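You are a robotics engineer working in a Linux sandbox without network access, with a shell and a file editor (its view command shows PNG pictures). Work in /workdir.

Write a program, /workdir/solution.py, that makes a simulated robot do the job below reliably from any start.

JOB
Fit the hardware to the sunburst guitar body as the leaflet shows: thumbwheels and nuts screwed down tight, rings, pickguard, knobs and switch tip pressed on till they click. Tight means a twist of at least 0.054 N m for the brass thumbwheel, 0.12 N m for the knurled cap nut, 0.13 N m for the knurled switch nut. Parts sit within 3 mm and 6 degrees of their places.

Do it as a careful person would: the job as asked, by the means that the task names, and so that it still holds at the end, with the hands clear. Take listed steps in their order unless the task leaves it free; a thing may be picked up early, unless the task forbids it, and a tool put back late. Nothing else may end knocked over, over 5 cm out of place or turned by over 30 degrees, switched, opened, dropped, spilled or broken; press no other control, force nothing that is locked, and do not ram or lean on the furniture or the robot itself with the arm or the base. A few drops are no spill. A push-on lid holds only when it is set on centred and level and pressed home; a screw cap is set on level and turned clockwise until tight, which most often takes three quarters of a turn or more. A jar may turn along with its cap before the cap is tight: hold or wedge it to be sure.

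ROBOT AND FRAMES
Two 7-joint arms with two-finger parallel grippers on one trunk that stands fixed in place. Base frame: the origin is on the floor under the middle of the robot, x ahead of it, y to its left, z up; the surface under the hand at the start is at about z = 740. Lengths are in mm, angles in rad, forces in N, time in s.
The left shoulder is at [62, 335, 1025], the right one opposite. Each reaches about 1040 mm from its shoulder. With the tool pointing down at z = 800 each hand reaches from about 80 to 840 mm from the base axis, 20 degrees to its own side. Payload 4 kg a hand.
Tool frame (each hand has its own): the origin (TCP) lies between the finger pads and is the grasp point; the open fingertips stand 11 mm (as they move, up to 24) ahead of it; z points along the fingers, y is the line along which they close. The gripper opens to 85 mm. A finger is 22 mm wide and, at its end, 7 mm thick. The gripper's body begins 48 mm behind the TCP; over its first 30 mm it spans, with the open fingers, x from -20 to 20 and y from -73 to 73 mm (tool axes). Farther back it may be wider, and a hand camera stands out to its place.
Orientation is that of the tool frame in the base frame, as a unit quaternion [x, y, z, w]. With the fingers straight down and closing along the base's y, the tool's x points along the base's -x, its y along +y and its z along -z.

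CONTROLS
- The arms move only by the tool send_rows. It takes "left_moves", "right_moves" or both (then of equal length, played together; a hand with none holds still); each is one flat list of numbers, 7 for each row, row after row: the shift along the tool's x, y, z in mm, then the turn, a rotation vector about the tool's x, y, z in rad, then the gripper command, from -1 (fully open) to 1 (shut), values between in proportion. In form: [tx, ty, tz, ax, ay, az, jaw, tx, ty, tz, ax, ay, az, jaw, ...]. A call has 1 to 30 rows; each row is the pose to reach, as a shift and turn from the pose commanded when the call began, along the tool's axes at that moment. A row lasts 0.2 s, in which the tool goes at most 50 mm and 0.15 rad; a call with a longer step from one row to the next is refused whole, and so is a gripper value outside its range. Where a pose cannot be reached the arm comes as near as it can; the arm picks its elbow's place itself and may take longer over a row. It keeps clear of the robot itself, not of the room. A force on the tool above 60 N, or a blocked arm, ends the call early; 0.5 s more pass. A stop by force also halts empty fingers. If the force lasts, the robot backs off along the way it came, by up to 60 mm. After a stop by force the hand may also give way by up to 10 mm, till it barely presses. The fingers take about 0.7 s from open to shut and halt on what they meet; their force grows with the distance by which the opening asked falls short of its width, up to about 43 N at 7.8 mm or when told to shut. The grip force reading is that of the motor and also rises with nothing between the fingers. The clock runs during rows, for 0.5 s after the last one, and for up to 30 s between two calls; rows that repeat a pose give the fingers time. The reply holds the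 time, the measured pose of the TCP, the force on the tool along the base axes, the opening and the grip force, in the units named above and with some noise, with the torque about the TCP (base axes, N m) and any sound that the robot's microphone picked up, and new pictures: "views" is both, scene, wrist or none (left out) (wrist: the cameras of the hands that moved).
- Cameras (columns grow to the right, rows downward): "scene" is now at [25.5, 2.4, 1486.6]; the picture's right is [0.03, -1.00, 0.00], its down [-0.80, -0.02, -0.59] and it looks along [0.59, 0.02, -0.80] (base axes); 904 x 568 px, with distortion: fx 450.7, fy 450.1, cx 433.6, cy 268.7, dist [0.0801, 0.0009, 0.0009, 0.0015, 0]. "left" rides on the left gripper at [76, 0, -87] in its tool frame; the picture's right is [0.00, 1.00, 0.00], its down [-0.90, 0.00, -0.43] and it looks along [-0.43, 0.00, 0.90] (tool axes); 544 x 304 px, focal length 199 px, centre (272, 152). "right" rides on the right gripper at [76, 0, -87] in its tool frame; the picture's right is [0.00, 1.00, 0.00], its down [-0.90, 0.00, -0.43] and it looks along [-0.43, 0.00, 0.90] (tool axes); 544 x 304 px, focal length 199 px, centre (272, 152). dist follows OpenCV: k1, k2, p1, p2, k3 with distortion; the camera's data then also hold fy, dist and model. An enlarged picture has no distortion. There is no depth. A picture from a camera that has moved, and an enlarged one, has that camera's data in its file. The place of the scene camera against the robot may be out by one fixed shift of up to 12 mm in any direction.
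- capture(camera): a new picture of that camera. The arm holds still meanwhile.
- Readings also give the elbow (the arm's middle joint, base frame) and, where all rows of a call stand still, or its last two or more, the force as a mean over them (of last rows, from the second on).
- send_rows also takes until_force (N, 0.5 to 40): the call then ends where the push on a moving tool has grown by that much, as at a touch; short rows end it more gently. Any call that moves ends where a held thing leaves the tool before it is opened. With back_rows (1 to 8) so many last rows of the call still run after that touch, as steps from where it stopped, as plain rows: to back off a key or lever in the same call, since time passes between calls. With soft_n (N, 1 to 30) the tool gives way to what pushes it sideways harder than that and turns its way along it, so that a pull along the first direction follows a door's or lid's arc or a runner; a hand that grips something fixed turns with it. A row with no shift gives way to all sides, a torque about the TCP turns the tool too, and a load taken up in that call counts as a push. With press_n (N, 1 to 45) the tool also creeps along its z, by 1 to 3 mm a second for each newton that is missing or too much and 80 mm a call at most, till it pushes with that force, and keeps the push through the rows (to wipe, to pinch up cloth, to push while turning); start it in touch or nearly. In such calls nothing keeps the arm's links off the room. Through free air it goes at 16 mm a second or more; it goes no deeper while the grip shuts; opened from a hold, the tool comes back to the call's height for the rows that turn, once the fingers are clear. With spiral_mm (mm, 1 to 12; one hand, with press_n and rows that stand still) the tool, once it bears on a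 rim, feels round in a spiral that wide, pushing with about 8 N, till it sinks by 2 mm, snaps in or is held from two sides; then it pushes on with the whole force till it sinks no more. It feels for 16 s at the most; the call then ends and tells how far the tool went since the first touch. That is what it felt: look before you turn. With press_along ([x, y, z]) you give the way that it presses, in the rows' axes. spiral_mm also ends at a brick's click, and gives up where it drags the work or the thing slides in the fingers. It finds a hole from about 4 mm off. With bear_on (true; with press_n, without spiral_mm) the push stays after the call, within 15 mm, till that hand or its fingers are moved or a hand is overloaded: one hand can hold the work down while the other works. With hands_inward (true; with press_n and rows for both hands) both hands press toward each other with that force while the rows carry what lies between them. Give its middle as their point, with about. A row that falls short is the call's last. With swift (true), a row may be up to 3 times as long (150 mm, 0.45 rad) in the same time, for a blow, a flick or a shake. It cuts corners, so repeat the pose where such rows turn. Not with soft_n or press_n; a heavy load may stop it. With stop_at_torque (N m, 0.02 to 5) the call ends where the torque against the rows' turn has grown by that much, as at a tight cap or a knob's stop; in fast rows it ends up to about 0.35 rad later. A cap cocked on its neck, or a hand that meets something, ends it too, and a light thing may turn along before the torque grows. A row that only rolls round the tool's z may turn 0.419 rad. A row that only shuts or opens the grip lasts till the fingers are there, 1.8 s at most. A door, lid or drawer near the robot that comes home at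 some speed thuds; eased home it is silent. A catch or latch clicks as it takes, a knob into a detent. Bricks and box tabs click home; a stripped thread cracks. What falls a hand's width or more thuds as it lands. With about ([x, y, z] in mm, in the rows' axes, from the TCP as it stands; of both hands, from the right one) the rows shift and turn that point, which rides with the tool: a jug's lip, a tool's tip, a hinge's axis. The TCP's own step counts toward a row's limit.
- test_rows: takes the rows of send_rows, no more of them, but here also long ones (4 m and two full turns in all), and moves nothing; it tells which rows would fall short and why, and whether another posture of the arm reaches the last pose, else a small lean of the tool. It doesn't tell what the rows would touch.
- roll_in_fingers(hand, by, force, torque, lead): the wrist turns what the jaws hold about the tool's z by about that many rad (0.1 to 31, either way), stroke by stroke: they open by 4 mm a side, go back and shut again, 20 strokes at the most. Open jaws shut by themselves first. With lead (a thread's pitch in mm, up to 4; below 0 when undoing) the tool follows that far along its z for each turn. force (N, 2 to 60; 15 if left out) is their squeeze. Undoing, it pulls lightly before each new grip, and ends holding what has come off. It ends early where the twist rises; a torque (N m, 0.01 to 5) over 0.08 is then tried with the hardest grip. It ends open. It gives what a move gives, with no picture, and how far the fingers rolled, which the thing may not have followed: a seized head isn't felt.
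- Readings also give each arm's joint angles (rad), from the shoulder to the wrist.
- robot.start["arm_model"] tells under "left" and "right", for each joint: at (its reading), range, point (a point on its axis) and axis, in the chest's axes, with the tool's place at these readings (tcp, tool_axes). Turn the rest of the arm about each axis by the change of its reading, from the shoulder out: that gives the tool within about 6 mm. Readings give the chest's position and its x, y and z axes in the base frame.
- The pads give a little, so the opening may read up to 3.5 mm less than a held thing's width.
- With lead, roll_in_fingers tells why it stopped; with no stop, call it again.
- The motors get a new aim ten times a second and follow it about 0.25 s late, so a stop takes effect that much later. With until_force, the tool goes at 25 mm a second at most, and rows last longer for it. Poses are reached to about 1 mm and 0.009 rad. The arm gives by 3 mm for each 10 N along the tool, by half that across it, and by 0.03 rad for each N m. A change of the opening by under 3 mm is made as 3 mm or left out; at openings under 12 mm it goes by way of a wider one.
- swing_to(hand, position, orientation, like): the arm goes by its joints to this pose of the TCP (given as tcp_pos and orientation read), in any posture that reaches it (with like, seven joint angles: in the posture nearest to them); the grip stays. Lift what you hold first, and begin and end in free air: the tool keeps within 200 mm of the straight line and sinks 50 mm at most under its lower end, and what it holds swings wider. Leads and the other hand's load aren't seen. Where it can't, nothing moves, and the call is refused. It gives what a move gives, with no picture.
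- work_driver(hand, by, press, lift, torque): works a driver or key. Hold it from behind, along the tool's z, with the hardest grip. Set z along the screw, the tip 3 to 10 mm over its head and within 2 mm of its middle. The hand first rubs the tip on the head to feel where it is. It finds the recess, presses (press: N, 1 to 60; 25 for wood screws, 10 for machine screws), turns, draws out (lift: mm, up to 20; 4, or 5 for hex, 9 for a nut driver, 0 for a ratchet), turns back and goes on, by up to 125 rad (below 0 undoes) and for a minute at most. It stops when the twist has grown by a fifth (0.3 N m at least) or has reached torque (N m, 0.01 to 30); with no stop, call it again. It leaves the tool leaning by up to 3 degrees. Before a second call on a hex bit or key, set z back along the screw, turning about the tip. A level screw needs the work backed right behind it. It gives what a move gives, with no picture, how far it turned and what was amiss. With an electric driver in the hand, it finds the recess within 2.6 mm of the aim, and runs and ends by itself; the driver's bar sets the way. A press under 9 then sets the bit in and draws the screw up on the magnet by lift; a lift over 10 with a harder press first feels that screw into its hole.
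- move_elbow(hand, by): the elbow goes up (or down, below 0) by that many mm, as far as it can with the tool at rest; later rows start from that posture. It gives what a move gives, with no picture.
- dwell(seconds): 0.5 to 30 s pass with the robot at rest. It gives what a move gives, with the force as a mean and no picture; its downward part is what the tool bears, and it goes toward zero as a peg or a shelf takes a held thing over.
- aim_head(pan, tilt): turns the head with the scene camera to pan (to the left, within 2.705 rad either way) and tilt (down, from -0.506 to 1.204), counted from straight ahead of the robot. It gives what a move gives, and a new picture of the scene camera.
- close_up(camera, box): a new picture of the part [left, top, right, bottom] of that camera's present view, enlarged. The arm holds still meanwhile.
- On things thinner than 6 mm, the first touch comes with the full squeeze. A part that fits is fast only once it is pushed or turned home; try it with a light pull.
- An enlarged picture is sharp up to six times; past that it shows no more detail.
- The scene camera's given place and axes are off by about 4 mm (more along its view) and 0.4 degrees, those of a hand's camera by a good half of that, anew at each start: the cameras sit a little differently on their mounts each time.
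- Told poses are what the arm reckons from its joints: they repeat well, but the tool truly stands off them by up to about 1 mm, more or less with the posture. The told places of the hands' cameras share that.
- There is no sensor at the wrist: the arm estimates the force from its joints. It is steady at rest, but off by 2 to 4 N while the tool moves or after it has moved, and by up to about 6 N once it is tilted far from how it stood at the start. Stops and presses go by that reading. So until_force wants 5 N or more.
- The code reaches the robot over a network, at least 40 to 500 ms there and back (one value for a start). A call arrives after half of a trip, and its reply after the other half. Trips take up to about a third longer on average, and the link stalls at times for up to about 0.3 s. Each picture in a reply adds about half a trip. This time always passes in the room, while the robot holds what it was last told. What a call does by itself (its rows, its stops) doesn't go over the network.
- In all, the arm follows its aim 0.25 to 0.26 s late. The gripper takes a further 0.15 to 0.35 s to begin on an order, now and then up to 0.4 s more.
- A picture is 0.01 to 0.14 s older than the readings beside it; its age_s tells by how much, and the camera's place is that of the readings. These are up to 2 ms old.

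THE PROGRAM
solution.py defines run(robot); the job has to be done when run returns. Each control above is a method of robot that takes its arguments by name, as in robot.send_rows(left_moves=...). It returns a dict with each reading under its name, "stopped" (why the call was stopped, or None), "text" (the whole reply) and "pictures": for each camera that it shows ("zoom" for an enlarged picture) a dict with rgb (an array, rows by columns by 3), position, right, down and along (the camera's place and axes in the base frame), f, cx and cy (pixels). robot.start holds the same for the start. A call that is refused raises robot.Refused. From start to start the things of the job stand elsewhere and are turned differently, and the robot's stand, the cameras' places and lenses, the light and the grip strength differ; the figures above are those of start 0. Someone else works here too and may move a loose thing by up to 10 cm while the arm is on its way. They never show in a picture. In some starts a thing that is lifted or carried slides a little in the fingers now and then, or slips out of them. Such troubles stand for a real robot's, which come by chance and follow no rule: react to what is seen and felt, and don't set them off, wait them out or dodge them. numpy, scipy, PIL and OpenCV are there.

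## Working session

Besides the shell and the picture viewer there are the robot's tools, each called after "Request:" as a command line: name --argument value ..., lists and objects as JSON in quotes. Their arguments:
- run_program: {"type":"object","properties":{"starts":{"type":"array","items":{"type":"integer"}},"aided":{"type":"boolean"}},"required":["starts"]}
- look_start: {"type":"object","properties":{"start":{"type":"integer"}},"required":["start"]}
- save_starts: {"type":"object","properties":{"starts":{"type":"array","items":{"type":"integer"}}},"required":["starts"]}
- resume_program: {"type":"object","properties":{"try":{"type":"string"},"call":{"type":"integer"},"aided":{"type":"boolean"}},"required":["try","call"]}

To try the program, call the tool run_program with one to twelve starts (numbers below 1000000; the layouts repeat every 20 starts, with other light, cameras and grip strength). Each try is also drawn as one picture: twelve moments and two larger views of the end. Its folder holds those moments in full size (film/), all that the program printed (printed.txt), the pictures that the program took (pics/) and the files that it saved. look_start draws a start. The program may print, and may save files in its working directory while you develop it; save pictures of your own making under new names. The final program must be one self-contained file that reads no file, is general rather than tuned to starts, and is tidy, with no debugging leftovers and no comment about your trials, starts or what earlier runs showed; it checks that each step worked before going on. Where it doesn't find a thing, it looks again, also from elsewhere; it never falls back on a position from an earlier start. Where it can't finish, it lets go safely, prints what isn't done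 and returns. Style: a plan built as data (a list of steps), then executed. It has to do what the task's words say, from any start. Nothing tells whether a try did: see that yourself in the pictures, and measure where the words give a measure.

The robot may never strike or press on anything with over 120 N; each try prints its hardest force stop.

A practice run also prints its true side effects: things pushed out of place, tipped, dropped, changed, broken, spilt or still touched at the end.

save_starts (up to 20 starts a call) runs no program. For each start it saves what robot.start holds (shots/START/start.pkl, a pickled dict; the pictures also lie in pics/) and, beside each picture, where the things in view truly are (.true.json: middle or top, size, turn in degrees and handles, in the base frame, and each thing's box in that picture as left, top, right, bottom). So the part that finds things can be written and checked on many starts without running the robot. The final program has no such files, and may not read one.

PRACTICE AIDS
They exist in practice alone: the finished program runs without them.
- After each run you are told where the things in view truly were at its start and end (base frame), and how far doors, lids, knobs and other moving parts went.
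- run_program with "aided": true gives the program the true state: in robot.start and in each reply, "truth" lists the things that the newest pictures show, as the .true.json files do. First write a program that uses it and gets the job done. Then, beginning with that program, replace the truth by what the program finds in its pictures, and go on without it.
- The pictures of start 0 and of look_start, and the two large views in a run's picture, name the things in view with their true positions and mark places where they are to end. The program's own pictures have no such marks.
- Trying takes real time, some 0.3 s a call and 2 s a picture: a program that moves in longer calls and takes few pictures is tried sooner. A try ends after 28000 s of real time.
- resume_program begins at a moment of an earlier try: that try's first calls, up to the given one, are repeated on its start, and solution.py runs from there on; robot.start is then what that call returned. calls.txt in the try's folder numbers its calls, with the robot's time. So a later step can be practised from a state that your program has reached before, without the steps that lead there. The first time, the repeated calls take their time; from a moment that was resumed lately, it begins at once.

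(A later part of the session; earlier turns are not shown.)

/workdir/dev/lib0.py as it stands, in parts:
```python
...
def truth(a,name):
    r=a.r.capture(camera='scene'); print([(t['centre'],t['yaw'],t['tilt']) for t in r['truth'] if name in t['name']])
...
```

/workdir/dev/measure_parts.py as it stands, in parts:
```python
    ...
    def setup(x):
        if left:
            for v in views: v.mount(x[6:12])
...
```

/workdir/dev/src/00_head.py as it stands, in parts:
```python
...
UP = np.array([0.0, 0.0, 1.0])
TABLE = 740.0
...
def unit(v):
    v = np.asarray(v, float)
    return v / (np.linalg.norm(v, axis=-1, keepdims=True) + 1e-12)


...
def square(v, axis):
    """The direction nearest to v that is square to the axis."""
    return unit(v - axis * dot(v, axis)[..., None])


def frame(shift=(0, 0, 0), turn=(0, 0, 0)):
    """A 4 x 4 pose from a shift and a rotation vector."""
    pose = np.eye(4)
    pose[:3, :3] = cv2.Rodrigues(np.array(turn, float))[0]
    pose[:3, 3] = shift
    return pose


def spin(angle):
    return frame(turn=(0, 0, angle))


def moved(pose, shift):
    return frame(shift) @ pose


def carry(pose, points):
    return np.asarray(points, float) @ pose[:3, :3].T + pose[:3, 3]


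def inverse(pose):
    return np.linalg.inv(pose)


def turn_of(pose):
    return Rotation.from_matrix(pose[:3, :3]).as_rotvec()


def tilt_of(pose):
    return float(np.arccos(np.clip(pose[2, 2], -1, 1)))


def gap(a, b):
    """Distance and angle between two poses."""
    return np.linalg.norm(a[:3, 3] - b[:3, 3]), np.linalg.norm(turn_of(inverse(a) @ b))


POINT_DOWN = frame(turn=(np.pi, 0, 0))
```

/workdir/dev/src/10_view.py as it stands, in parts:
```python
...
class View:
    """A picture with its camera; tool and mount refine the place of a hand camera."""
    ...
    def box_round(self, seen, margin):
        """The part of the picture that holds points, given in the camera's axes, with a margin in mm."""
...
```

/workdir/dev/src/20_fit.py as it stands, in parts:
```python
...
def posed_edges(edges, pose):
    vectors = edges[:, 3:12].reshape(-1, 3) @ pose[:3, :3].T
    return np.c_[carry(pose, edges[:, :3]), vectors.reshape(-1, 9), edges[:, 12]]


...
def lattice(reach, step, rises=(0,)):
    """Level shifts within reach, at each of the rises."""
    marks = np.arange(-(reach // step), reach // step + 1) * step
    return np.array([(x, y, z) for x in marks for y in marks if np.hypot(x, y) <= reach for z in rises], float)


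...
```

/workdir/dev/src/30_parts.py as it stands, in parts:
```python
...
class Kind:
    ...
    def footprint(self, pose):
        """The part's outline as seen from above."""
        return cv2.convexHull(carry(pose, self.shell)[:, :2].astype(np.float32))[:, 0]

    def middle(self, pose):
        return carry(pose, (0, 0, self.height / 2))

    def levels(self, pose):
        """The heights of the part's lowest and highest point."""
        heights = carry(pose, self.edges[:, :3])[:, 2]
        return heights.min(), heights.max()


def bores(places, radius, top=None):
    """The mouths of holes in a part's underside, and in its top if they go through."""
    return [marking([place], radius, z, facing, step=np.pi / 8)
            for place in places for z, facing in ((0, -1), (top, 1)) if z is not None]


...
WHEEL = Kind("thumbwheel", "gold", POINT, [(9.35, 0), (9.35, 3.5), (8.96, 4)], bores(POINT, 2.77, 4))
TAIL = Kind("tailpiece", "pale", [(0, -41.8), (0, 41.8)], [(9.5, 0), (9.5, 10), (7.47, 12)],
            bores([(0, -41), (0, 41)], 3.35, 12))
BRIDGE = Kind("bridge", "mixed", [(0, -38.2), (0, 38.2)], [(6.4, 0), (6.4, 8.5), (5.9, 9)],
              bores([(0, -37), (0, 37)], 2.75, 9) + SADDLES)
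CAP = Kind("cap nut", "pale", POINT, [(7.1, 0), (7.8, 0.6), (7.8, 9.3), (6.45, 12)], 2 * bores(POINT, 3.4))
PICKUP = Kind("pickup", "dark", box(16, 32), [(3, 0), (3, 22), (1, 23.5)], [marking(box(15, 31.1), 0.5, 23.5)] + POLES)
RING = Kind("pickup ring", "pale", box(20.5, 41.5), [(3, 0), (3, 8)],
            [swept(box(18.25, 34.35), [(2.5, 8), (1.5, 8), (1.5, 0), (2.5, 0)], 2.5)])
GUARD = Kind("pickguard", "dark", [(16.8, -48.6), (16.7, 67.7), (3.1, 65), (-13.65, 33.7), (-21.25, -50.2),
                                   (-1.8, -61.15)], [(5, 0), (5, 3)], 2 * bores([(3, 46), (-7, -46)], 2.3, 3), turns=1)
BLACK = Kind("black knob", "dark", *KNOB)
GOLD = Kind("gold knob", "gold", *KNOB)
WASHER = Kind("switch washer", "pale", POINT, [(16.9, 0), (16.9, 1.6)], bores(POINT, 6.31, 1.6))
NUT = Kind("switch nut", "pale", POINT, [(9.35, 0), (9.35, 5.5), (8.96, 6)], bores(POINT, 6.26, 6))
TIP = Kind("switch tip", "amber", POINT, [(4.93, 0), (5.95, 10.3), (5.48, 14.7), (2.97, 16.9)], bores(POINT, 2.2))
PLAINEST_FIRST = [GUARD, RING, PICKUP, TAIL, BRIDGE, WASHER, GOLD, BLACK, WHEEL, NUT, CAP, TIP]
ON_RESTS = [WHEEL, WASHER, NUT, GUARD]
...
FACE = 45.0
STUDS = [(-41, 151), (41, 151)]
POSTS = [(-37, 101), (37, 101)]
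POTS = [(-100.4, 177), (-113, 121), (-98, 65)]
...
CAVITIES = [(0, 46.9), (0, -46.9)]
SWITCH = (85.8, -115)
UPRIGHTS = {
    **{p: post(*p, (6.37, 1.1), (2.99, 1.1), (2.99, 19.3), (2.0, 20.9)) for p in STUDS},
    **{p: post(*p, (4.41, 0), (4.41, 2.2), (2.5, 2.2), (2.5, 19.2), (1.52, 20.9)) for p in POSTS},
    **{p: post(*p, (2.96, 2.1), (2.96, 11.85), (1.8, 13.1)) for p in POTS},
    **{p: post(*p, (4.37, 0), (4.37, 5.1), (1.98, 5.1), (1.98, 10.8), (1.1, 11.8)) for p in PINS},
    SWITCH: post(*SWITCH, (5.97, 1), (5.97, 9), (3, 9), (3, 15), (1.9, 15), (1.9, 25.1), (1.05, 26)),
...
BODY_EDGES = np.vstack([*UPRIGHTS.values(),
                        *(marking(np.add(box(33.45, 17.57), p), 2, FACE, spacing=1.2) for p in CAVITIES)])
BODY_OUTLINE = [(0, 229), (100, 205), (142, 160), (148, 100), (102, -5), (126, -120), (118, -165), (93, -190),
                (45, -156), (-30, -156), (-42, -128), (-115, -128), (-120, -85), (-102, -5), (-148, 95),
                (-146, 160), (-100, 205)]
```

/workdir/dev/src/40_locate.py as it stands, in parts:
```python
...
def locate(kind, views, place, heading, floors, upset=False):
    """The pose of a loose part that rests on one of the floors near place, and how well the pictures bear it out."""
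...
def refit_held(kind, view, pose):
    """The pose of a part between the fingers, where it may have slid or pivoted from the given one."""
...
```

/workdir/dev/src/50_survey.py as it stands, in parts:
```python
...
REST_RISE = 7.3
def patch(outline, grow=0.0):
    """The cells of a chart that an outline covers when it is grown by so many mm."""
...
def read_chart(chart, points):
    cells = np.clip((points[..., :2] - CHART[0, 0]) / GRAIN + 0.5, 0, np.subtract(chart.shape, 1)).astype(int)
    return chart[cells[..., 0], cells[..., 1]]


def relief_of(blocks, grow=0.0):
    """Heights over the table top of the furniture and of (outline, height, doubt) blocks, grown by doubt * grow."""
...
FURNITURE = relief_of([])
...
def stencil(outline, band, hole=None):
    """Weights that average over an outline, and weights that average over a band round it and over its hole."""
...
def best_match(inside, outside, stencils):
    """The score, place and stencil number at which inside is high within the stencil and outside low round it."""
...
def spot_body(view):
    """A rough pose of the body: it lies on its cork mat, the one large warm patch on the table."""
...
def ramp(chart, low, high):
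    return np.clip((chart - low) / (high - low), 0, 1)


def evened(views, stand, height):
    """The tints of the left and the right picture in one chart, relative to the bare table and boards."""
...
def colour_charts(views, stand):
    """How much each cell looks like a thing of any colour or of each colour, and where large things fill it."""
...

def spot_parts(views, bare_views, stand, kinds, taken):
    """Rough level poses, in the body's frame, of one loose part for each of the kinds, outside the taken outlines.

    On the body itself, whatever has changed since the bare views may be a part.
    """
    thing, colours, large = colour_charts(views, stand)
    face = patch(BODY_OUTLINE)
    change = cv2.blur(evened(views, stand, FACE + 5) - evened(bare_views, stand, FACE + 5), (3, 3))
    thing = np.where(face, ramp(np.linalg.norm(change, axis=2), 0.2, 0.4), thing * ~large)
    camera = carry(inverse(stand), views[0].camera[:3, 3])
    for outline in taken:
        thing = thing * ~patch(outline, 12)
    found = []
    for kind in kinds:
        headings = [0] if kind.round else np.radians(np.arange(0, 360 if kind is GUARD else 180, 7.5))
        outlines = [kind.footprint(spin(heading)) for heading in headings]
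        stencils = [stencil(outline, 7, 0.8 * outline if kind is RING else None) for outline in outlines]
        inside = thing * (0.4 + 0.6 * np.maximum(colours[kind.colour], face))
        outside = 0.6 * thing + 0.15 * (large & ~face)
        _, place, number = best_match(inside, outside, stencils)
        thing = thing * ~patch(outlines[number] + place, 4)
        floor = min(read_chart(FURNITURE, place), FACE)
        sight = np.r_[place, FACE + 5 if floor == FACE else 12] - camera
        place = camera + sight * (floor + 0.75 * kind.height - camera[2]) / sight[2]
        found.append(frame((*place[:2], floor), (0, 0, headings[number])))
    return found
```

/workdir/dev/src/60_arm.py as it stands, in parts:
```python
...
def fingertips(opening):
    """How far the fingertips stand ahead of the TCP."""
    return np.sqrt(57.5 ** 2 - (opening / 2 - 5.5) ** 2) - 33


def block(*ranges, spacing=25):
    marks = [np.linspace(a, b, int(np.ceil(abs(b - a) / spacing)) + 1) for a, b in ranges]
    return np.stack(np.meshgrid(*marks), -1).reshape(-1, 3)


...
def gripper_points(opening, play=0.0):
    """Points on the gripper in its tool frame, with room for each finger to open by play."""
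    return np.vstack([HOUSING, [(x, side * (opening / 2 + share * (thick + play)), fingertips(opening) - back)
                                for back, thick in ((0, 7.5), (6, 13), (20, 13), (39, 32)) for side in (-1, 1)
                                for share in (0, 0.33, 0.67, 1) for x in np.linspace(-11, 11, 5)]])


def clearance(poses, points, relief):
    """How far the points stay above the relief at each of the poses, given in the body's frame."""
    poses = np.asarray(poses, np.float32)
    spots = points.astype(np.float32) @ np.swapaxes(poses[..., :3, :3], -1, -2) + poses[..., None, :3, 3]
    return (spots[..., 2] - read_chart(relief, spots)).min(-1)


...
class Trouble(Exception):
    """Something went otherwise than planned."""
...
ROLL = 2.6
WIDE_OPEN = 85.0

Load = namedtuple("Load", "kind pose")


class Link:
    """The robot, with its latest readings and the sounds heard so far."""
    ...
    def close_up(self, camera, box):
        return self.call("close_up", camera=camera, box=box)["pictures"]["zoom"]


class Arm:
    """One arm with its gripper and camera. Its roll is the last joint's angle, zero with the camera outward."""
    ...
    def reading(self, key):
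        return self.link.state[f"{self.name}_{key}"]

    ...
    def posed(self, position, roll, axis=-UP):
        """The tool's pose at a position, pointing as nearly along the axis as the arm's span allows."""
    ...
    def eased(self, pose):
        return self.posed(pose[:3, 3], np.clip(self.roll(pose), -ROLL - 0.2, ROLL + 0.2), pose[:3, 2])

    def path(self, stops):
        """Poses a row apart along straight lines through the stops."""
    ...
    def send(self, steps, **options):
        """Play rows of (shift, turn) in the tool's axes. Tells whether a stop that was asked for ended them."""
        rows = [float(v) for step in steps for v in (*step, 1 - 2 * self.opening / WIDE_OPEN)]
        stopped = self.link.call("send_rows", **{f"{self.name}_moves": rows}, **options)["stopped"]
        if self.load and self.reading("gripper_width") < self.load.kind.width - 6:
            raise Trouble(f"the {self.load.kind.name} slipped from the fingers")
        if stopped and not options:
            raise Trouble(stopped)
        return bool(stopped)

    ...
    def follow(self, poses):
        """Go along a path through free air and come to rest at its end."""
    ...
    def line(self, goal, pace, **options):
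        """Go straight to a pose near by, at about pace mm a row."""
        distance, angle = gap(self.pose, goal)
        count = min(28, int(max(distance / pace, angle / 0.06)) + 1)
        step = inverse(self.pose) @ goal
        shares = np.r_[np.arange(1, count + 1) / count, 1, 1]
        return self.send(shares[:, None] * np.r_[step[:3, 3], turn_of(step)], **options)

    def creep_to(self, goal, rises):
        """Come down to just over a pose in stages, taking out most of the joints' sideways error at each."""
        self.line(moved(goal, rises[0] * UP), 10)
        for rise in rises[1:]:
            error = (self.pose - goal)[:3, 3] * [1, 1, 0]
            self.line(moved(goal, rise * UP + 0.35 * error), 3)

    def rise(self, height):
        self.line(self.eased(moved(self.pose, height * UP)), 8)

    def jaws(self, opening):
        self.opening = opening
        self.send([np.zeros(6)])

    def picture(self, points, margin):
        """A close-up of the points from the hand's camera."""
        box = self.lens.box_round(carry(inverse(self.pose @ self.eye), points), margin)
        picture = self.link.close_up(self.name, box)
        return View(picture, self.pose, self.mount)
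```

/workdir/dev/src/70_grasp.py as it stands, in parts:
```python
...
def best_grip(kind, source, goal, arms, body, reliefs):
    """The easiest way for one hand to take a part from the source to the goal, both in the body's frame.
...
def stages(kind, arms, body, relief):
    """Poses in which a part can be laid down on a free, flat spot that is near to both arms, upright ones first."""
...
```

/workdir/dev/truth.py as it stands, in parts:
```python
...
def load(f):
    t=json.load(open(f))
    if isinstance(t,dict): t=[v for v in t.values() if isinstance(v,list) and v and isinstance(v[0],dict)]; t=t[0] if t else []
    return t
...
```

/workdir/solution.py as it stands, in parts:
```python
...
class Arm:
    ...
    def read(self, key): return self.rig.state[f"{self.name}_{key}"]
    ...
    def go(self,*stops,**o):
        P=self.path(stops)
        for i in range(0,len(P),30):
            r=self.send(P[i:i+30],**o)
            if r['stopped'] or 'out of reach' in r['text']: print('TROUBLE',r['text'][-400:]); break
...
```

```bash
cd /workdir/dev; python3 - <<'E'
p='src/50_survey.py'; s=open(p).read()
a=s.index('def spot_parts')
s=s[:a]+'''def spot_parts(views, bare_views, stand, kinds, known):
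    """One loose part for each of the kinds, with a rough level pose in the body's frame, apart from the known parts.

    On the body itself, whatever has changed since the bare views may be a part.
    """
    thing, colours, large = colour_charts(views, stand)
    face = patch(BODY_OUTLINE)
    change = cv2.blur(evened(views, stand, FACE + 5) - evened(bare_views, stand, FACE + 5), (3, 3))
    thing = np.where(face, ramp(np.linalg.norm(change, axis=2), 0.2, 0.4), thing * ~large)

    def in_line(points, height):
        """The points at that height that the camera sees in line with the given ones."""
        camera = carry(inverse(stand), views[int(points[0, 1] <= 0)].camera[:3, 3])
        return (camera + (points - camera) * (height - camera[2]) / (points[:, 2:] - camera[2]))[:, :2]

    def charted(place):
        return FACE + 5 if read_chart(face, place) else 12

    for kind, pose in known:
        thing = thing * ~patch(hull(in_line(carry(pose, kind.edges[:, :3]), charted(pose[:3, 3]))), 6)
    found = []
    for kind in kinds:
        headings = np.radians(np.arange(0, 360 if kind is GUARD else 180, 30 if kind.round else 7.5))
        smear = [(0, 0, 0)] if kind.colour == "pale" or not kind.round else np.outer((-0.3, 0.3), (kind.height, 0, 0))
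        outlines = [hull(carry(spin(heading), np.vstack([kind.shell + s for s in smear]))) for heading in headings]
        stencils = [stencil(outline, 7, 0.8 * outline if kind is RING else None) for outline in outlines]
        inside = thing * (0.4 + 0.6 * np.maximum(colours[kind.colour], face))
        _, place, number = best_match(inside, 0.6 * thing + 0.15 * (large & ~face), stencils)
        thing = thing * ~patch(outlines[number] + place, 4)
        floor = min(read_chart(FURNITURE, place), FACE)
        floor += REST_RISE * (floor == 8 and kind in ON_RESTS)
        height = floor + kind.height * (0.9 if len(smear) == 1 else 0.5)
        place = in_line(np.array([[*place, charted(place)]]), height)[0]
        found.append(Part(kind, frame((*place, floor), (0, 0, headings[number]))))
    return found
'''
open(p,'w').write(s)
p='src/00_head.py'; s=open(p).read()
s=s.replace('''POINT_DOWN =''','''def hull(points):
    """The convex outline of points as seen from above."""
    return cv2.convexHull(points[:, :2].astype(np.float32))[:, 0]


POINT_DOWN =''')
open(p,'w').write(s)
p='src/30_parts.py'; s=open(p).read()
s=s.replace('''        """The part's outline as seen from above."""
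        return cv2.convexHull(carry(pose, self.shell)[:, :2].astype(np.float32))[:, 0]
''','''        return hull(carry(pose, self.shell))
''')
s=s.replace('''def bores(''','''Part = namedtuple("Part", "kind pose")


def bores(''')
open(p,'w').write(s)
p='src/60_arm.py'; s=open(p).read()
s=s.replace('''WIDE_OPEN = 85.0

Load = namedtuple("Load", "kind pose")
''','''WIDE_OPEN = 85.0
''')
open(p,'w').write(s)
E
cat > src/80_cell.py <<'E'


# ---------------------------------------------------------------- moving and looking round the bench

class Cell:
    """Both arms at the bench, with what is known of the things on it. Parts' poses are in the body's frame."""

    def __init__(self, robot):
        self.link = Link(robot)
        self.arms = [Arm(self.link, "left"), Arm(self.link, "right")]
        self.scene = View(robot.start["pictures"]["scene"])
        self.body = self.body_in_scene = self.bare_views = self.busy_arm = None
        self.loose, self.fitted = [], []

    def reliefs(self):
        """The heights of all things on the bench, grown by a close and by a roomy margin."""
        blocks = [(np.add(box(1.5, 1.5), place), edges[:, 2].max(), 1) for place, edges in UPRIGHTS.items()]
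        blocks += [(kind.footprint(pose), kind.levels(pose)[1], 0.5) for kind, pose in self.fitted]
        blocks += [(kind.footprint(pose), kind.levels(pose)[1] + 5, 2.5) for kind, pose in self.loose]
        return [relief_of(blocks, grow) for grow in (1.5, 5)]

    def headroom(self, arm, poses, relief):
        points = gripper_points(arm.opening)
        if arm.load:
            points = np.vstack([points, carry(arm.load.pose, arm.load.kind.shell[::3])])
        return clearance(inverse(self.body) @ np.array(poses), points, relief)

    def travel(self, arm, goal):
        """Go to a pose, straight if the way is free, else higher up and farther from the leaflet."""
        if self.busy_arm not in (None, arm):
            self.park(self.busy_arm)
        self.busy_arm = arm
        reliefs = self.reliefs()

        def aside(pose, height, limit):
            x, y, z = carry(inverse(self.body), pose[:3, 3])
            return arm.posed(carry(self.body, (min(x, limit), y, max(z, height))), arm.roll(pose), pose[:3, 2])

        for detour in [None, (120, np.inf), (120, 90), (200, 90), (120, 20), (260, 20)]:
            poses = arm.path([aside(end, *detour) for end in (arm.pose, goal) if detour] + [goal])
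            rooms = [self.headroom(arm, [arm.pose, *poses], relief) for relief in reliefs]
            if all(room.min() > min(12, room[0], room[-1]) - 1 for room in rooms):
                return arm.follow(poses)
        raise Trouble(f"no free way for the {arm.name} arm")

    def park(self, arm):
        goal = arm.posed(np.array([380.0, 520 * arm.side, 1050]), np.clip(arm.roll_now, -2.3, 2.3))
        if self.body is None:
            arm.follow(arm.path([goal]))
        else:
            self.travel(arm, goal)
        self.busy_arm = None

    def handiest(self, pose):
        """The arm that has to lean least to point down at a pose; the one at work if there is little in it."""
        above = carry(self.body, pose[:3, 3] + 30 * UP)
        return min(self.arms, key=lambda arm: tilt_of(arm.posed(above, 0) @ POINT_DOWN)
                   + np.linalg.norm(above - arm.shoulder) / 1e5 - 0.01 * (arm is self.busy_arm))

    def look(self, arm, points, margin, apart=45, roll=None):
        """Two close-ups of the points, given in the body's frame, from either side with the empty hand."""
        points = carry(self.body, points)
        place, relief = points.mean(0), self.reliefs()[1]
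        outward = square(place - arm.shoulder, UP)
        roll = arm.roll_now if roll is None else roll
        if arm.opening < WIDE_OPEN:
            arm.jaws(WIDE_OPEN)
        for lean, turn in sorted(product((0, 0.25, 0.5, -0.25), np.linspace(-2.4, 2.4, 13)),
                                 key=lambda way: abs(way[0]) + 0.1 * abs(way[1] - roll)):
            axis = arm.posed(place + 100 * UP, turn, unit(lean * outward - UP))[:3, 2]
            centre = arm.posed(place - 110 * axis, turn, axis)
            stops = [arm.eased(centre @ frame((-15, y, 0))) for y in (-apart, apart)]
            if self.headroom(arm, stops, relief).min() > 12:
                return self.pictures_from(arm, stops, points, margin)
        raise Trouble("no room to look")

    def pictures_from(self, arm, stops, points, margin):
        views = []
        for stop in sorted(stops, key=lambda stop: gap(stop, arm.pose)[0]):
            self.travel(arm, stop)
            views.append(arm.picture(points, margin))
        return views

    def scene_views(self):
        """The left and the right half of the bench from the scene camera, with the arms out of the way."""
        if self.busy_arm:
            self.park(self.busy_arm)
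        seen = inverse(self.scene.camera) @ self.body_in_scene
        return [View(self.link.close_up("scene", self.scene.box_round(carry(seen, block((-190, 300), ys, (0, 40))), 55)))
                for ys in ((0, 540), (-560, 0))]

    def hand_views(self):
        """The left and the right half of the bench from the hands' cameras."""
        views = []
        for arm in self.arms:
            above = arm.posed(carry(self.body, (70, 290 * arm.side, 380)), 0)
            views += self.pictures_from(arm, [above], carry(self.body, [(70, 290 * arm.side, 0)]), 1000)
        return views

    def find_body(self):
        """Find the body with the scene camera, turning the head if need be."""
        for aim in [None, (0.0, 0.9), (0.3, 0.8), (-0.3, 0.8)]:
            if aim:
                self.scene = View(self.link.call("aim_head", pan=aim[0], tilt=aim[1])["pictures"]["scene"])
            self.body_in_scene = rough = spot_body(View(self.link.close_up("scene", [0, 0, *self.scene.rgb.shape[1::-1]])))
            self.bare_views = self.scene_views()
            guesses = [moved(rough, rise * UP) @ spin(turn) for rise in (-12, -4, 4, 12) for turn in (-0.05, 0, 0.05)]
            self.body_in_scene, support = search(BODY_EDGES, self.bare_views, guesses, lattice(36, 1.5), 1.3,
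                                                 [3, 3, 6, 0.007, 0.007, 0.02], keep=4)
            if support > 0.55:
                self.body = frame((*self.body_in_scene[:2, 3], TABLE), (0, 0, turn_of(self.body_in_scene)[2]))
                return
        raise Trouble("the guitar body was not found")

    def calibrate(self, arm):
        """Measure how the hand's camera sits, and where exactly the body lies."""
        for x, y in [(-22, 0), (-22, 100), (-30, 50)][::-arm.side]:
            views = []
            for aside, roll in zip((-30, 0, 30), np.copysign(1, arm.roll_now) * np.array([2.4, 0.3, -1.8])):
                stop = arm.posed(carry(self.body, (x, y + aside, FACE + 75)), roll)
                views += self.pictures_from(arm, [stop], carry(self.body, [(x, y, FACE)]), 105)
            mount, body, support = calibrate(views, self.body)
            if support > 0.6:
                arm.mount, self.body = mount, body
                return
        raise Trouble(f"the {arm.name} hand's camera does not make out the body")
E
cat > src/90_job.py <<'E'


# ---------------------------------------------------------------- the work

class Step(namedtuple("Step", "kind spot heading let_go home finish")):
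    """Set a part on a spot of the body. It is let go at one height over the face and ends at another."""

    def seat(self, height):
        return frame((*self.spot, FACE + height), (0, 0, self.heading))


class Job(Cell):
    def __init__(self, robot, plan):
        super().__init__(robot)
        self.todo = list(plan)
        self.taken_from = None

    def prepare(self):
        for arm in self.arms:
            self.park(arm)
        self.find_body()
        self.survey(self.bare_views)
        for arm in self.arms:
            self.calibrate(arm)

    def survey(self, views=None, wanted=None, not_these=(), by_hand=False):
        """Note where the parts that are still to be fitted seem to lie."""
        views = views or (self.hand_views() if by_hand else self.scene_views())
        sight = (views, views, self.body) if by_hand else (views, self.bare_views, self.body_in_scene)
        kinds = sorted((step.kind for step in self.todo), key=PLAINEST_FIRST.index)
        self.loose = spot_parts(*sight, kinds, self.fitted)
        if not_these:
            self.loose[:0] = spot_parts(*sight, [wanted], self.fitted + not_these)

    def measure(self, part):
        """The exact pose of a part that seems to lie near a pose, and the pictures' support; None if it isn't there."""
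        kind, arm = part.kind, self.handiest(part.pose)
        points = carry(part.pose, kind.shell)
        floors = {*FURNITURE[patch(kind.footprint(part.pose), 18)].clip(0, FACE), min(kind.levels(part.pose)[0], 70)}
        place, heading = kind.middle(self.body @ part.pose), np.arctan2(*(self.body @ part.pose)[:2, 1] * [-1, 1])

        def fit(sort, upset=False):
            return locate(sort, views, place, heading, TABLE + np.unique(np.round(list(floors))), upset)

        views = self.look(arm, points, 24)
        pose, support = fit(kind)
        if support < 0.5 or tilt_of(pose) > 0.7:
            views += self.look(arm, points, 24, apart=75, roll=arm.roll_now - np.copysign(1.6, arm.roll_now))
            pose, support = fit(kind, upset=True)
        rivals = {other for other in PLAINEST_FIRST if other.colour == kind.colour and other.round == kind.round}
        if support < 0.36 or (support < 0.6 and any(fit(other)[1] > support + 0.05 for other in rivals - {kind})):
            return None
        return inverse(self.body) @ pose, support

    def find(self, kind):
        """Find and measure a loose part of this kind, looking again and from elsewhere if need be."""
        missed = []
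        for attempt in range(8):
            part = next((part for part in self.loose if part.kind is kind), None)
            found = part and self.measure(part)
            if found:
                pose, support = found
                self.loose = [other for other in self.loose if other is not part
                              and not read_chart(patch(kind.footprint(pose), 3), other.pose[:3, 3])]
                return Part(kind, pose), support
            missed = missed + [part] if part and attempt % 4 else []
            self.survey(wanted=kind, not_these=missed, by_hand=attempt >= 4)
        raise Trouble(f"the {kind.name} was not found")

    def plan_move(self, part, seat):
        """A grip that takes the part to its seat, or first to a spot from which that is easier."""
        reliefs = self.reliefs()

        def grip_for(source, goal):
            return best_grip(part.kind, source, goal, self.arms, self.body, reliefs)

        direct = best = grip_for(part.pose, seat)
        least = direct.cost
        for stage in stages(part.kind, self.arms, self.body, reliefs[0]) if least > 1.0 else ():
            relay = grip_for(part.pose, stage)
            total = relay.cost + 0.5 + (grip_for(stage, seat).cost if relay.cost < least else 0)
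            if total < least:
                best, least = relay, total
            if least < 1.4:
                break
        if best is NO_GRIP:
            raise Trouble(f"no way to take hold of the {part.kind.name}")
        return best, best is direct

    def pick(self, part, support, grip):
        kind, arm = part.kind, grip.arm
        pose, tool = self.body @ part.pose, self.body @ grip.pick
        self.travel(arm, arm.eased(moved(tool, 45 * square(UP, tool[:3, 1]))))
        view = arm.picture(carry(pose, kind.shell), 12)
        now, still = search(kind.edges, [view], [pose], lattice(4, 0.6), 0.6, [0.7, 0.7, 0.3, 0.005, 0.005, kind.yaw / 5])
        if still < 0.6 * support:
            raise Trouble(f"the {kind.name} is no longer where it was")
        tool = moved(tool, (kind.middle(now) - kind.middle(pose)) * [1, 1, 0])
        arm.jaws(kind.width + 2 * FINGER_PLAY)
        arm.line(moved(tool, 28 * square(UP, tool[:3, 1])), 8)
        if arm.line(tool, 2.5, until_force=8) and gap(arm.pose, tool)[0] > 2.5:
            raise Trouble(f"the fingers met something over the {kind.name}")
        arm.jaws(0)
        if not -4 < arm.reading("gripper_width") - kind.width < 2:
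            raise Trouble(f"the fingers did not close on the {kind.name}")
        arm.load, self.taken_from = Part(kind, inverse(grip.grasp)), part
        arm.rise(45)

    def check_load(self, arm):
        """Measure how the part sits in the fingers."""
        kind, pose = arm.load.kind, arm.pose @ arm.load.pose
        view = arm.picture(carry(pose, kind.shell), 12)
        pose, support = refit_held(kind, view, arm.pose @ arm.load.pose)
        if support > 0.25:
            arm.load = Part(kind, inverse(arm.pose) @ pose)

    def let_go(self, arm):
        kind, arm.load = arm.load.kind, None
        arm.jaws(kind.width + 5)
        arm.rise(45)

    def lay_down(self, arm, goal):
        kind = arm.load.kind
        self.travel(arm, arm.eased(moved(self.body @ goal @ inverse(arm.load.pose), 40 * UP)))
        self.check_load(arm)
        tool = self.body @ goal @ inverse(arm.load.pose)
        arm.line(moved(tool, 14 * UP), 8)
        arm.line(moved(tool, -0.5 * UP), 1.5, until_force=6)
        self.loose.insert(0, Part(kind, goal))
        self.let_go(arm)

    def fetch(self, step):
        """Take a part for the step in a grip that reaches its seat. Returns the arm and the part's turn on the seat."""
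        for _ in range(4):
            part, support = self.find(step.kind)
            try:
                grip, direct = self.plan_move(part, step.seat(step.let_go))
                self.pick(part, support, grip)
            except Trouble:
                self.loose.append(part)
                raise
            if direct:
                return grip.arm, inverse(step.seat(step.let_go)) @ grip.goal
            self.lay_down(grip.arm, grip.goal)
        raise Trouble(f"the {step.kind.name} could not be brought to its seat")

    def landmarks(self, step):
        """The edges that show round a step's seat, in the seat's frame."""
        edges = np.vstack([BODY_EDGES, *(posed_edges(kind.edges, pose) for kind, pose in self.fitted)])
        cover = relief_of([(kind.footprint(pose), kind.levels(pose)[1], 0) for kind, pose in self.fitted])
        seat = step.seat(step.let_go)
        near = read_chart(patch(step.kind.footprint(seat), 3), edges)
        return posed_edges(edges[near & (edges[:, 2] > read_chart(cover, edges) - 0.3)], inverse(seat))

    def insert(self, arm, step, turn):
        """Line the held part up with its seat by sight, lower it there and let go."""
        kind, marks = step.kind, self.landmarks(step)
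        seat = self.body @ step.seat(step.let_go)
        tool = seat @ turn @ inverse(arm.load.pose)
        stops = [arm.eased(moved(tool @ frame((-15, side * (38 + kind.width / 2), -30)), 45 * UP)) for side in (-1, 1)]
        views = self.pictures_from(arm, stops, carry(seat, marks[:, :3]), 9)
        seat, support = search(marks, views, [seat], lattice(4, 0.4, (-1, 0, 1)), 0.4, [1, 1, 0.5, 1e-4, 1e-4, kind.yaw / 8])
        if support < 0.3:
            raise Trouble(f"the seat of the {kind.name} is not to be seen")
        self.check_load(arm)
        tool, entry = seat @ turn @ inverse(arm.load.pose), marks[:, 2].max()
        self.travel(arm, arm.eased(moved(tool, (entry + 22) * UP)))
        arm.creep_to(tool, entry + np.array([12, 7, 3]))
        arm.line(moved(tool, 0.35 * (arm.pose - tool)[:3, 3] * [1, 1, 0]), 1.2, until_force=7)
        if (arm.pose - tool)[2, 3] > 2.7:
            arm.send(np.zeros((8, 6)), press_n=9, spiral_mm=3, press_along=(-arm.pose[2, :3]).tolist())
            arm.send([np.r_[2.5 * arm.pose[2, :3], 0, 0, 0]] * 3)
        if (arm.pose - tool)[2, 3] > 3.5:
            raise Trouble(f"the {kind.name} does not go onto its seat")
        self.let_go(arm)

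    def inspect(self, step):
        """The pose of the part on the step's seat, or None if it isn't there or is askew."""
        kind, seat = step.kind, step.seat(step.home)
        edges = kind.edges[kind.edges[:, 2] >= -step.home]
        views = self.look(self.handiest(seat), carry(seat, edges[:, :3]), 12)
        shifts = lattice(3, 0.5, np.arange(-1, step.let_go - step.home + 3, 0.7))
        pose, support = search(edges, views, [self.body @ seat], shifts, 0.5, [1, 1, 1, 0.01, 0.01, kind.yaw / 3])
        pose = inverse(self.body) @ pose
        if support > 0.33 and np.linalg.norm((pose - seat)[:2, 3]) < 3 and gap(pose, seat)[1] < 0.1:
            return pose
        return None

    def screw(self, step, pose):
        """Turn the part down stroke by stroke, till it twice stops the hardest grip's twist."""
        kind, arm = step.kind, self.busy_arm
        spot = carry(self.body, (*pose[:2, 3], FACE + step.home + GRIP_ABOVE[kind]))
        axis = arm.posed(spot + fingertips(kind.width) * UP, 0)[:3, 2]
        start = arm.posed(spot - fingertips(kind.width) * axis, ROLL, axis)
        self.travel(arm, arm.eased(moved(start, 40 * UP)))
        arm.jaws(kind.width + 8)
        arm.creep_to(start, (28, 20))
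        if arm.line(start, 2.5, until_force=8) and gap(arm.pose, start)[0] > 2.5:
            raise Trouble(f"the fingers met something over the {kind.name}")
        angles = np.cumsum([0] + [0.12] * 4 + [0.39] * 12)
        turned, stalls = 0.0, 0
        for stroke in range(30):
            arm.opening, push = 0, 1.2 * (stroke == 0)
            stopped = arm.send([np.zeros(6)] + [(0, 0, push, 0, 0, a) for a in angles], stop_at_torque=STALL_TORQUE)
            if arm.reading("gripper_width") < kind.width - 5:
                raise Trouble(f"the {kind.name} is gone from its seat")
            angle = ROLL - arm.roll_now
            turned, stalls = turned + angle, stalls + 1 if stopped and angle < 0.6 else int(stopped)
            arm.jaws(kind.width + 8)
            if stalls == 2 or turned > MOST_TURNS * 2 * np.pi:
                break
            arm.send([(0, 0, 0, 0, 0, -a) for a in np.linspace(0, angle, int(angle / 0.4) + 2)[1:]])
            if gap(arm.pose, start)[0] > 0.7:
                arm.line(start, 2)
        arm.rise(45)

    def press(self, step, pose):
        """Push straight down on the part with the fingertips till it clicks."""
        kind, arm = step.kind, self.busy_arm
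        opening = kind.width - 5 if kind is RING else 0
        tip = frame(pose[:3, 3] + (kind.height + fingertips(opening)) * UP, (0, 0, step.heading))
        tools = self.body @ tip @ np.array([spin(a) for a in np.arange(0, 6.2, 0.5 if kind.round else np.pi)]) @ ACROSS
        tool = min(tools, key=lambda tool: abs(arm.roll(tool) - np.clip(arm.roll_now, -1.4, 1.4)))
        self.travel(arm, arm.eased(moved(tool, 30 * UP)))
        arm.jaws(opening)
        tool = arm.eased(tool)
        for force in (30, 40):
            arm.creep_to(tool, (14, 8, 4))
            arm.line(moved(tool, -16 * UP), 0.8, until_force=force)
            if self.clicked():
                break
        arm.rise(45)

    def clicked(self):
        return any("snap" in sound or "click" in sound for sound in self.link.sounds)

    def recover(self):
        """After a mishap, get the working hand clear, and put back what it still holds."""
        arm = self.busy_arm
        if arm is None:
            return
        if arm.load and arm.reading("gripper_width") < arm.load.kind.width - 6:
            arm.load = None
        if not arm.load:
            arm.jaws(min(arm.reading("gripper_width") + 8, WIDE_OPEN))
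        arm.rise(np.clip(TABLE + 125 - arm.pose[2, 3], 0, 60))
        if arm.load:
            self.lay_down(arm, self.taken_from.pose)

    def carry_out(self, step):
        """Do one step, making good what goes wrong on the way."""
        placed, finished = False, False
        for _ in range(ATTEMPTS):
            try:
                if not placed:
                    arm, turn = self.fetch(step)
                    self.link.sounds.clear()
                    self.insert(arm, step, turn)
                    placed, finished = True, step.finish is None
                pose = self.inspect(step)
                if pose is None:
                    placed = False
                    self.loose.insert(0, Part(step.kind, step.seat(step.let_go)))
                elif finished and pose[2, 3] < FACE + step.home + 1.5:
                    self.fitted.append(Part(step.kind, step.seat(step.home)))
                    return
                else:
                    (step.finish or Job.press)(self, step, pose)
                    finished = True
            except Trouble as trouble:
                print(f"{step.kind.name}: {trouble}")
                self.recover()
        raise Trouble(f"the {step.kind.name} could not be fitted")


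ATTEMPTS = 10
STALL_TORQUE = 0.26
MOST_TURNS = 9
GRIP_ABOVE = {WHEEL: -0.3, CAP: 3.5, NUT: 2.2}
CROSSWISE = np.pi / 2

PLAN = [
    *(Step(WHEEL, spot, 0, 8.0, 3.0, Job.screw) for spot in POSTS),
    Step(TAIL, (0, 151), CROSSWISE, 3.0, 2.0, None),
    Step(BRIDGE, (0, 101), CROSSWISE, 8.0, 7.0, None),
    *(Step(CAP, spot, 0, 19.2, 14.0, Job.screw) for spot in STUDS),
    *(Step(PICKUP, spot, CROSSWISE, -8.5, -11.0, None) for spot in CAVITIES),
    *(Step(RING, spot, CROSSWISE, 2.5, 0.0, Job.press) for spot in CAVITIES),
    Step(GUARD, (-74, -49), 0, 8.3, 5.1, Job.press),
    *(Step(kind, spot, 0, 4.0, 2.3, Job.press) for kind, spot in zip((BLACK, GOLD, GOLD), POTS)),
    Step(WASHER, SWITCH, 0, 3.5, 0.2, None),
    Step(NUT, SWITCH, 0, 7.8, 1.7, Job.screw),
    Step(TIP, SWITCH, 0, 18.0, 15.0, Job.press),
]


def run(robot):
    job = Job(robot, PLAN)
    try:
        job.prepare()
        while job.todo:
            job.carry_out(job.todo[0])
            job.todo.pop(0)
    except Trouble as trouble:
        print(f"Stopped: {trouble}. Not fitted: {', '.join(step.kind.name for step in job.todo)}.")
    try:
        job.recover()
        if job.busy_arm:
            job.park(job.busy_arm)
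    except Trouble as trouble:
        print(f"The hands could not be parked: {trouble}.")
E
cat > tail.py <<'E'


# ======================================================================== DEV ONLY
import os, pickle, sys, time, traceback
np.set_printoptions(precision=2, suppress=True, linewidth=220)
class D: n = 0; log = None; job = None; fits = []; truth = {}; t0 = time.time()
def log(*a):
    D.log.write('[%d %.0fs] ' % (D.n, D.job.link.state['t'] if D.job else 0) + ' '.join(('%.2f' % x if isinstance(x, (float, np.floating)) else str(x)) for x in a) + '\n'); D.log.flush()
def brief(p): return '%s t%.0f' % (p[:3, 3].round(1), np.degrees(tilt_of(p)))
_call = Link.call
def call(self, control, **a):
    D.n += 1; r = _call(self, control, **a)
    for p in (r.get('pictures') or {}).values(): p['n'] = D.n
    for t in r.get('truth') or []:
        if 'centre' in t: D.truth.setdefault(D.n, []).append(t)
    h = next((k[:-6] for k in a if k.endswith('_moves')), None)
    odd = [l[:150] for l in r['text'].split('\n') if l.startswith(('heard', 'stopped')) or 'reach' in l or 'spiral' in l or 'touch' in l]
    opts = {k: v for k, v in a.items() if not k.endswith('_moves')}
    if h and (odd or opts): log('   ', h[0], list(opts.items())[:2], np.array(r[h + '_tcp_pos']), 'F', r[h + '_ft_force'], 'Tz', r[h + '_ft_torque'][2], 'w', r[h + '_gripper_width'], 'q7', r[h + '_joint angles'][6], 'el', round(r[h + '_elbow'][2]), odd)
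    return r
Link.call = call
_vinit = View.__init__
def vinit(self, picture, *a, **k): _vinit(self, picture, *a, **k); self.n = picture.get('n', 0)
View.__init__ = vinit
def vsave(v): return dict(n=v.n, f=v.f, centre=v.centre, told=v.told, camera=v.camera)
def wrapfit(name, show):
    f = globals()[name]
    def g(*a, **k):
        t = time.time(); r = f(*a, **k)
        sv = lambda x: vsave(x) if isinstance(x, View) else x.name if isinstance(x, Kind) else [sv(y) for y in x] if isinstance(x, (list, tuple)) else x
        D.fits.append((name, D.n, sv(a), k, sv(r), sys._getframe(1).f_code.co_name)); pickle.dump((D.fits, D.truth), open('fits.pkl', 'wb'))
        s = show(a, r)
        if s: log('  ', name, s, '%.0fs' % (time.time() - t))
        return r
    globals()[name] = g
_search = search
def search(*a, **k):
    who = sys._getframe(1).f_code.co_name; r = _search(*a, **k)
    if who in ('pick', 'insert', 'inspect', 'find_body'):
        D.fits.append(('search', D.n, [a[0].astype('f4'), [vsave(v) for v in a[1]], a[2]], k, r, who))
        log('  ', who, 'shift', (r[0] - a[2][0])[:3, 3], 'turn', np.degrees(turn_of(inverse(a[2][0]) @ r[0])).round(1), 'sup', r[1])
    return r
wrapfit('locate', lambda a, r: '%s %s off %s sup %.2f' % (a[0].name, brief(r[0]), (a[0].middle(r[0]) - a[2]).round(0), r[1]))
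wrapfit('refit_held', lambda a, r: 'd %s turn %s sup %.2f' % ((inverse(a[2]) @ r[0])[:3, 3], np.degrees(turn_of(inverse(a[2]) @ r[0])).round(1), r[1]))
wrapfit('calibrate', lambda a, r: 'mount %s %s body %s %.1f sup %.2f' % (r[0][:3, 3], (1e3 * turn_of(r[0])).round(0), r[1][:3, 3], 1e3 * turn_of(r[1])[2], r[2]))
wrapfit('spot_parts', lambda a, r: ' '.join('%s%s' % (p.kind.name.replace('switch ', '')[:5], p.pose[:2, 3].round().astype(int)) for p in r))
_plan = Job.plan_move
def plan_move(self, part, seat):
    t = time.time(); g, d = _plan(self, part, seat); tl = lambda p: np.degrees(tilt_of(p @ POINT_DOWN))
    log('   plan', 'direct' if d else 'RELAY ' + brief(g.goal), g.arm.name, 'cost', g.cost, 'tips', carry(g.grasp, (0, 0, fingertips(part.kind.width))).round(1), 'pitch %.0f pick tilt %.0f' % (tl(g.grasp), tl(g.pick)), '%.0fs' % (time.time() - t)); return g, d
Job.plan_move = plan_move
_tinit = Trouble.__init__
def tinit(self, *a): _tinit(self, *a); log('!! TROUBLE', str(a[0])[:200])
Trouble.__init__ = tinit
_carry_out = Job.carry_out
def carry_out(self, step):
    log('STEP', step.kind.name, step.spot, 'real %.0f' % (time.time() - D.t0))
    pickle.dump(dict(n=D.n, body=self.body, bis=self.body_in_scene, mounts=[a.mount for a in self.arms], loose=[(k.name, p) for k, p in self.loose]), open('state%02d.pkl' % len(self.fitted), 'wb'))
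    _carry_out(self, step)
Job.carry_out = carry_out
_jinit = Job.__init__
def jinit(self, robot, plan): _jinit(self, robot, plan); D.job = self
Job.__init__ = jinit
_run = run
def run(robot):
    D.log = open('log.txt', 'w')
    try:
        DEV_SETUP(robot); _run(robot); log('END left', len(D.job.todo), 'real %.0f' % (time.time() - D.t0))
    except Exception:
        log(traceback.format_exc()); print(traceback.format_exc()[-400:])
    pickle.dump((D.fits, D.truth), open('fits.pkl', 'wb'))
E
cat > build.sh <<'E'
#!/bin/bash
# build.sh [setup.py]: dev build with tail; without argument the final build
cd /workdir/dev
if [ -n "$1" ]; then cat src/*.py tail.py $1 > ../solution.py; else cat src/*.py > ../solution.py; fi
python3 -m py_compile ../solution.py && wc -l ../solution.py; rm -rf ../__pycache__
E
chmod +x build.sh; printf 'def DEV_SETUP(robot): pass\n' > s_none.py; ./build.sh s_none.py
```

```text
1400 ../solution.py
```

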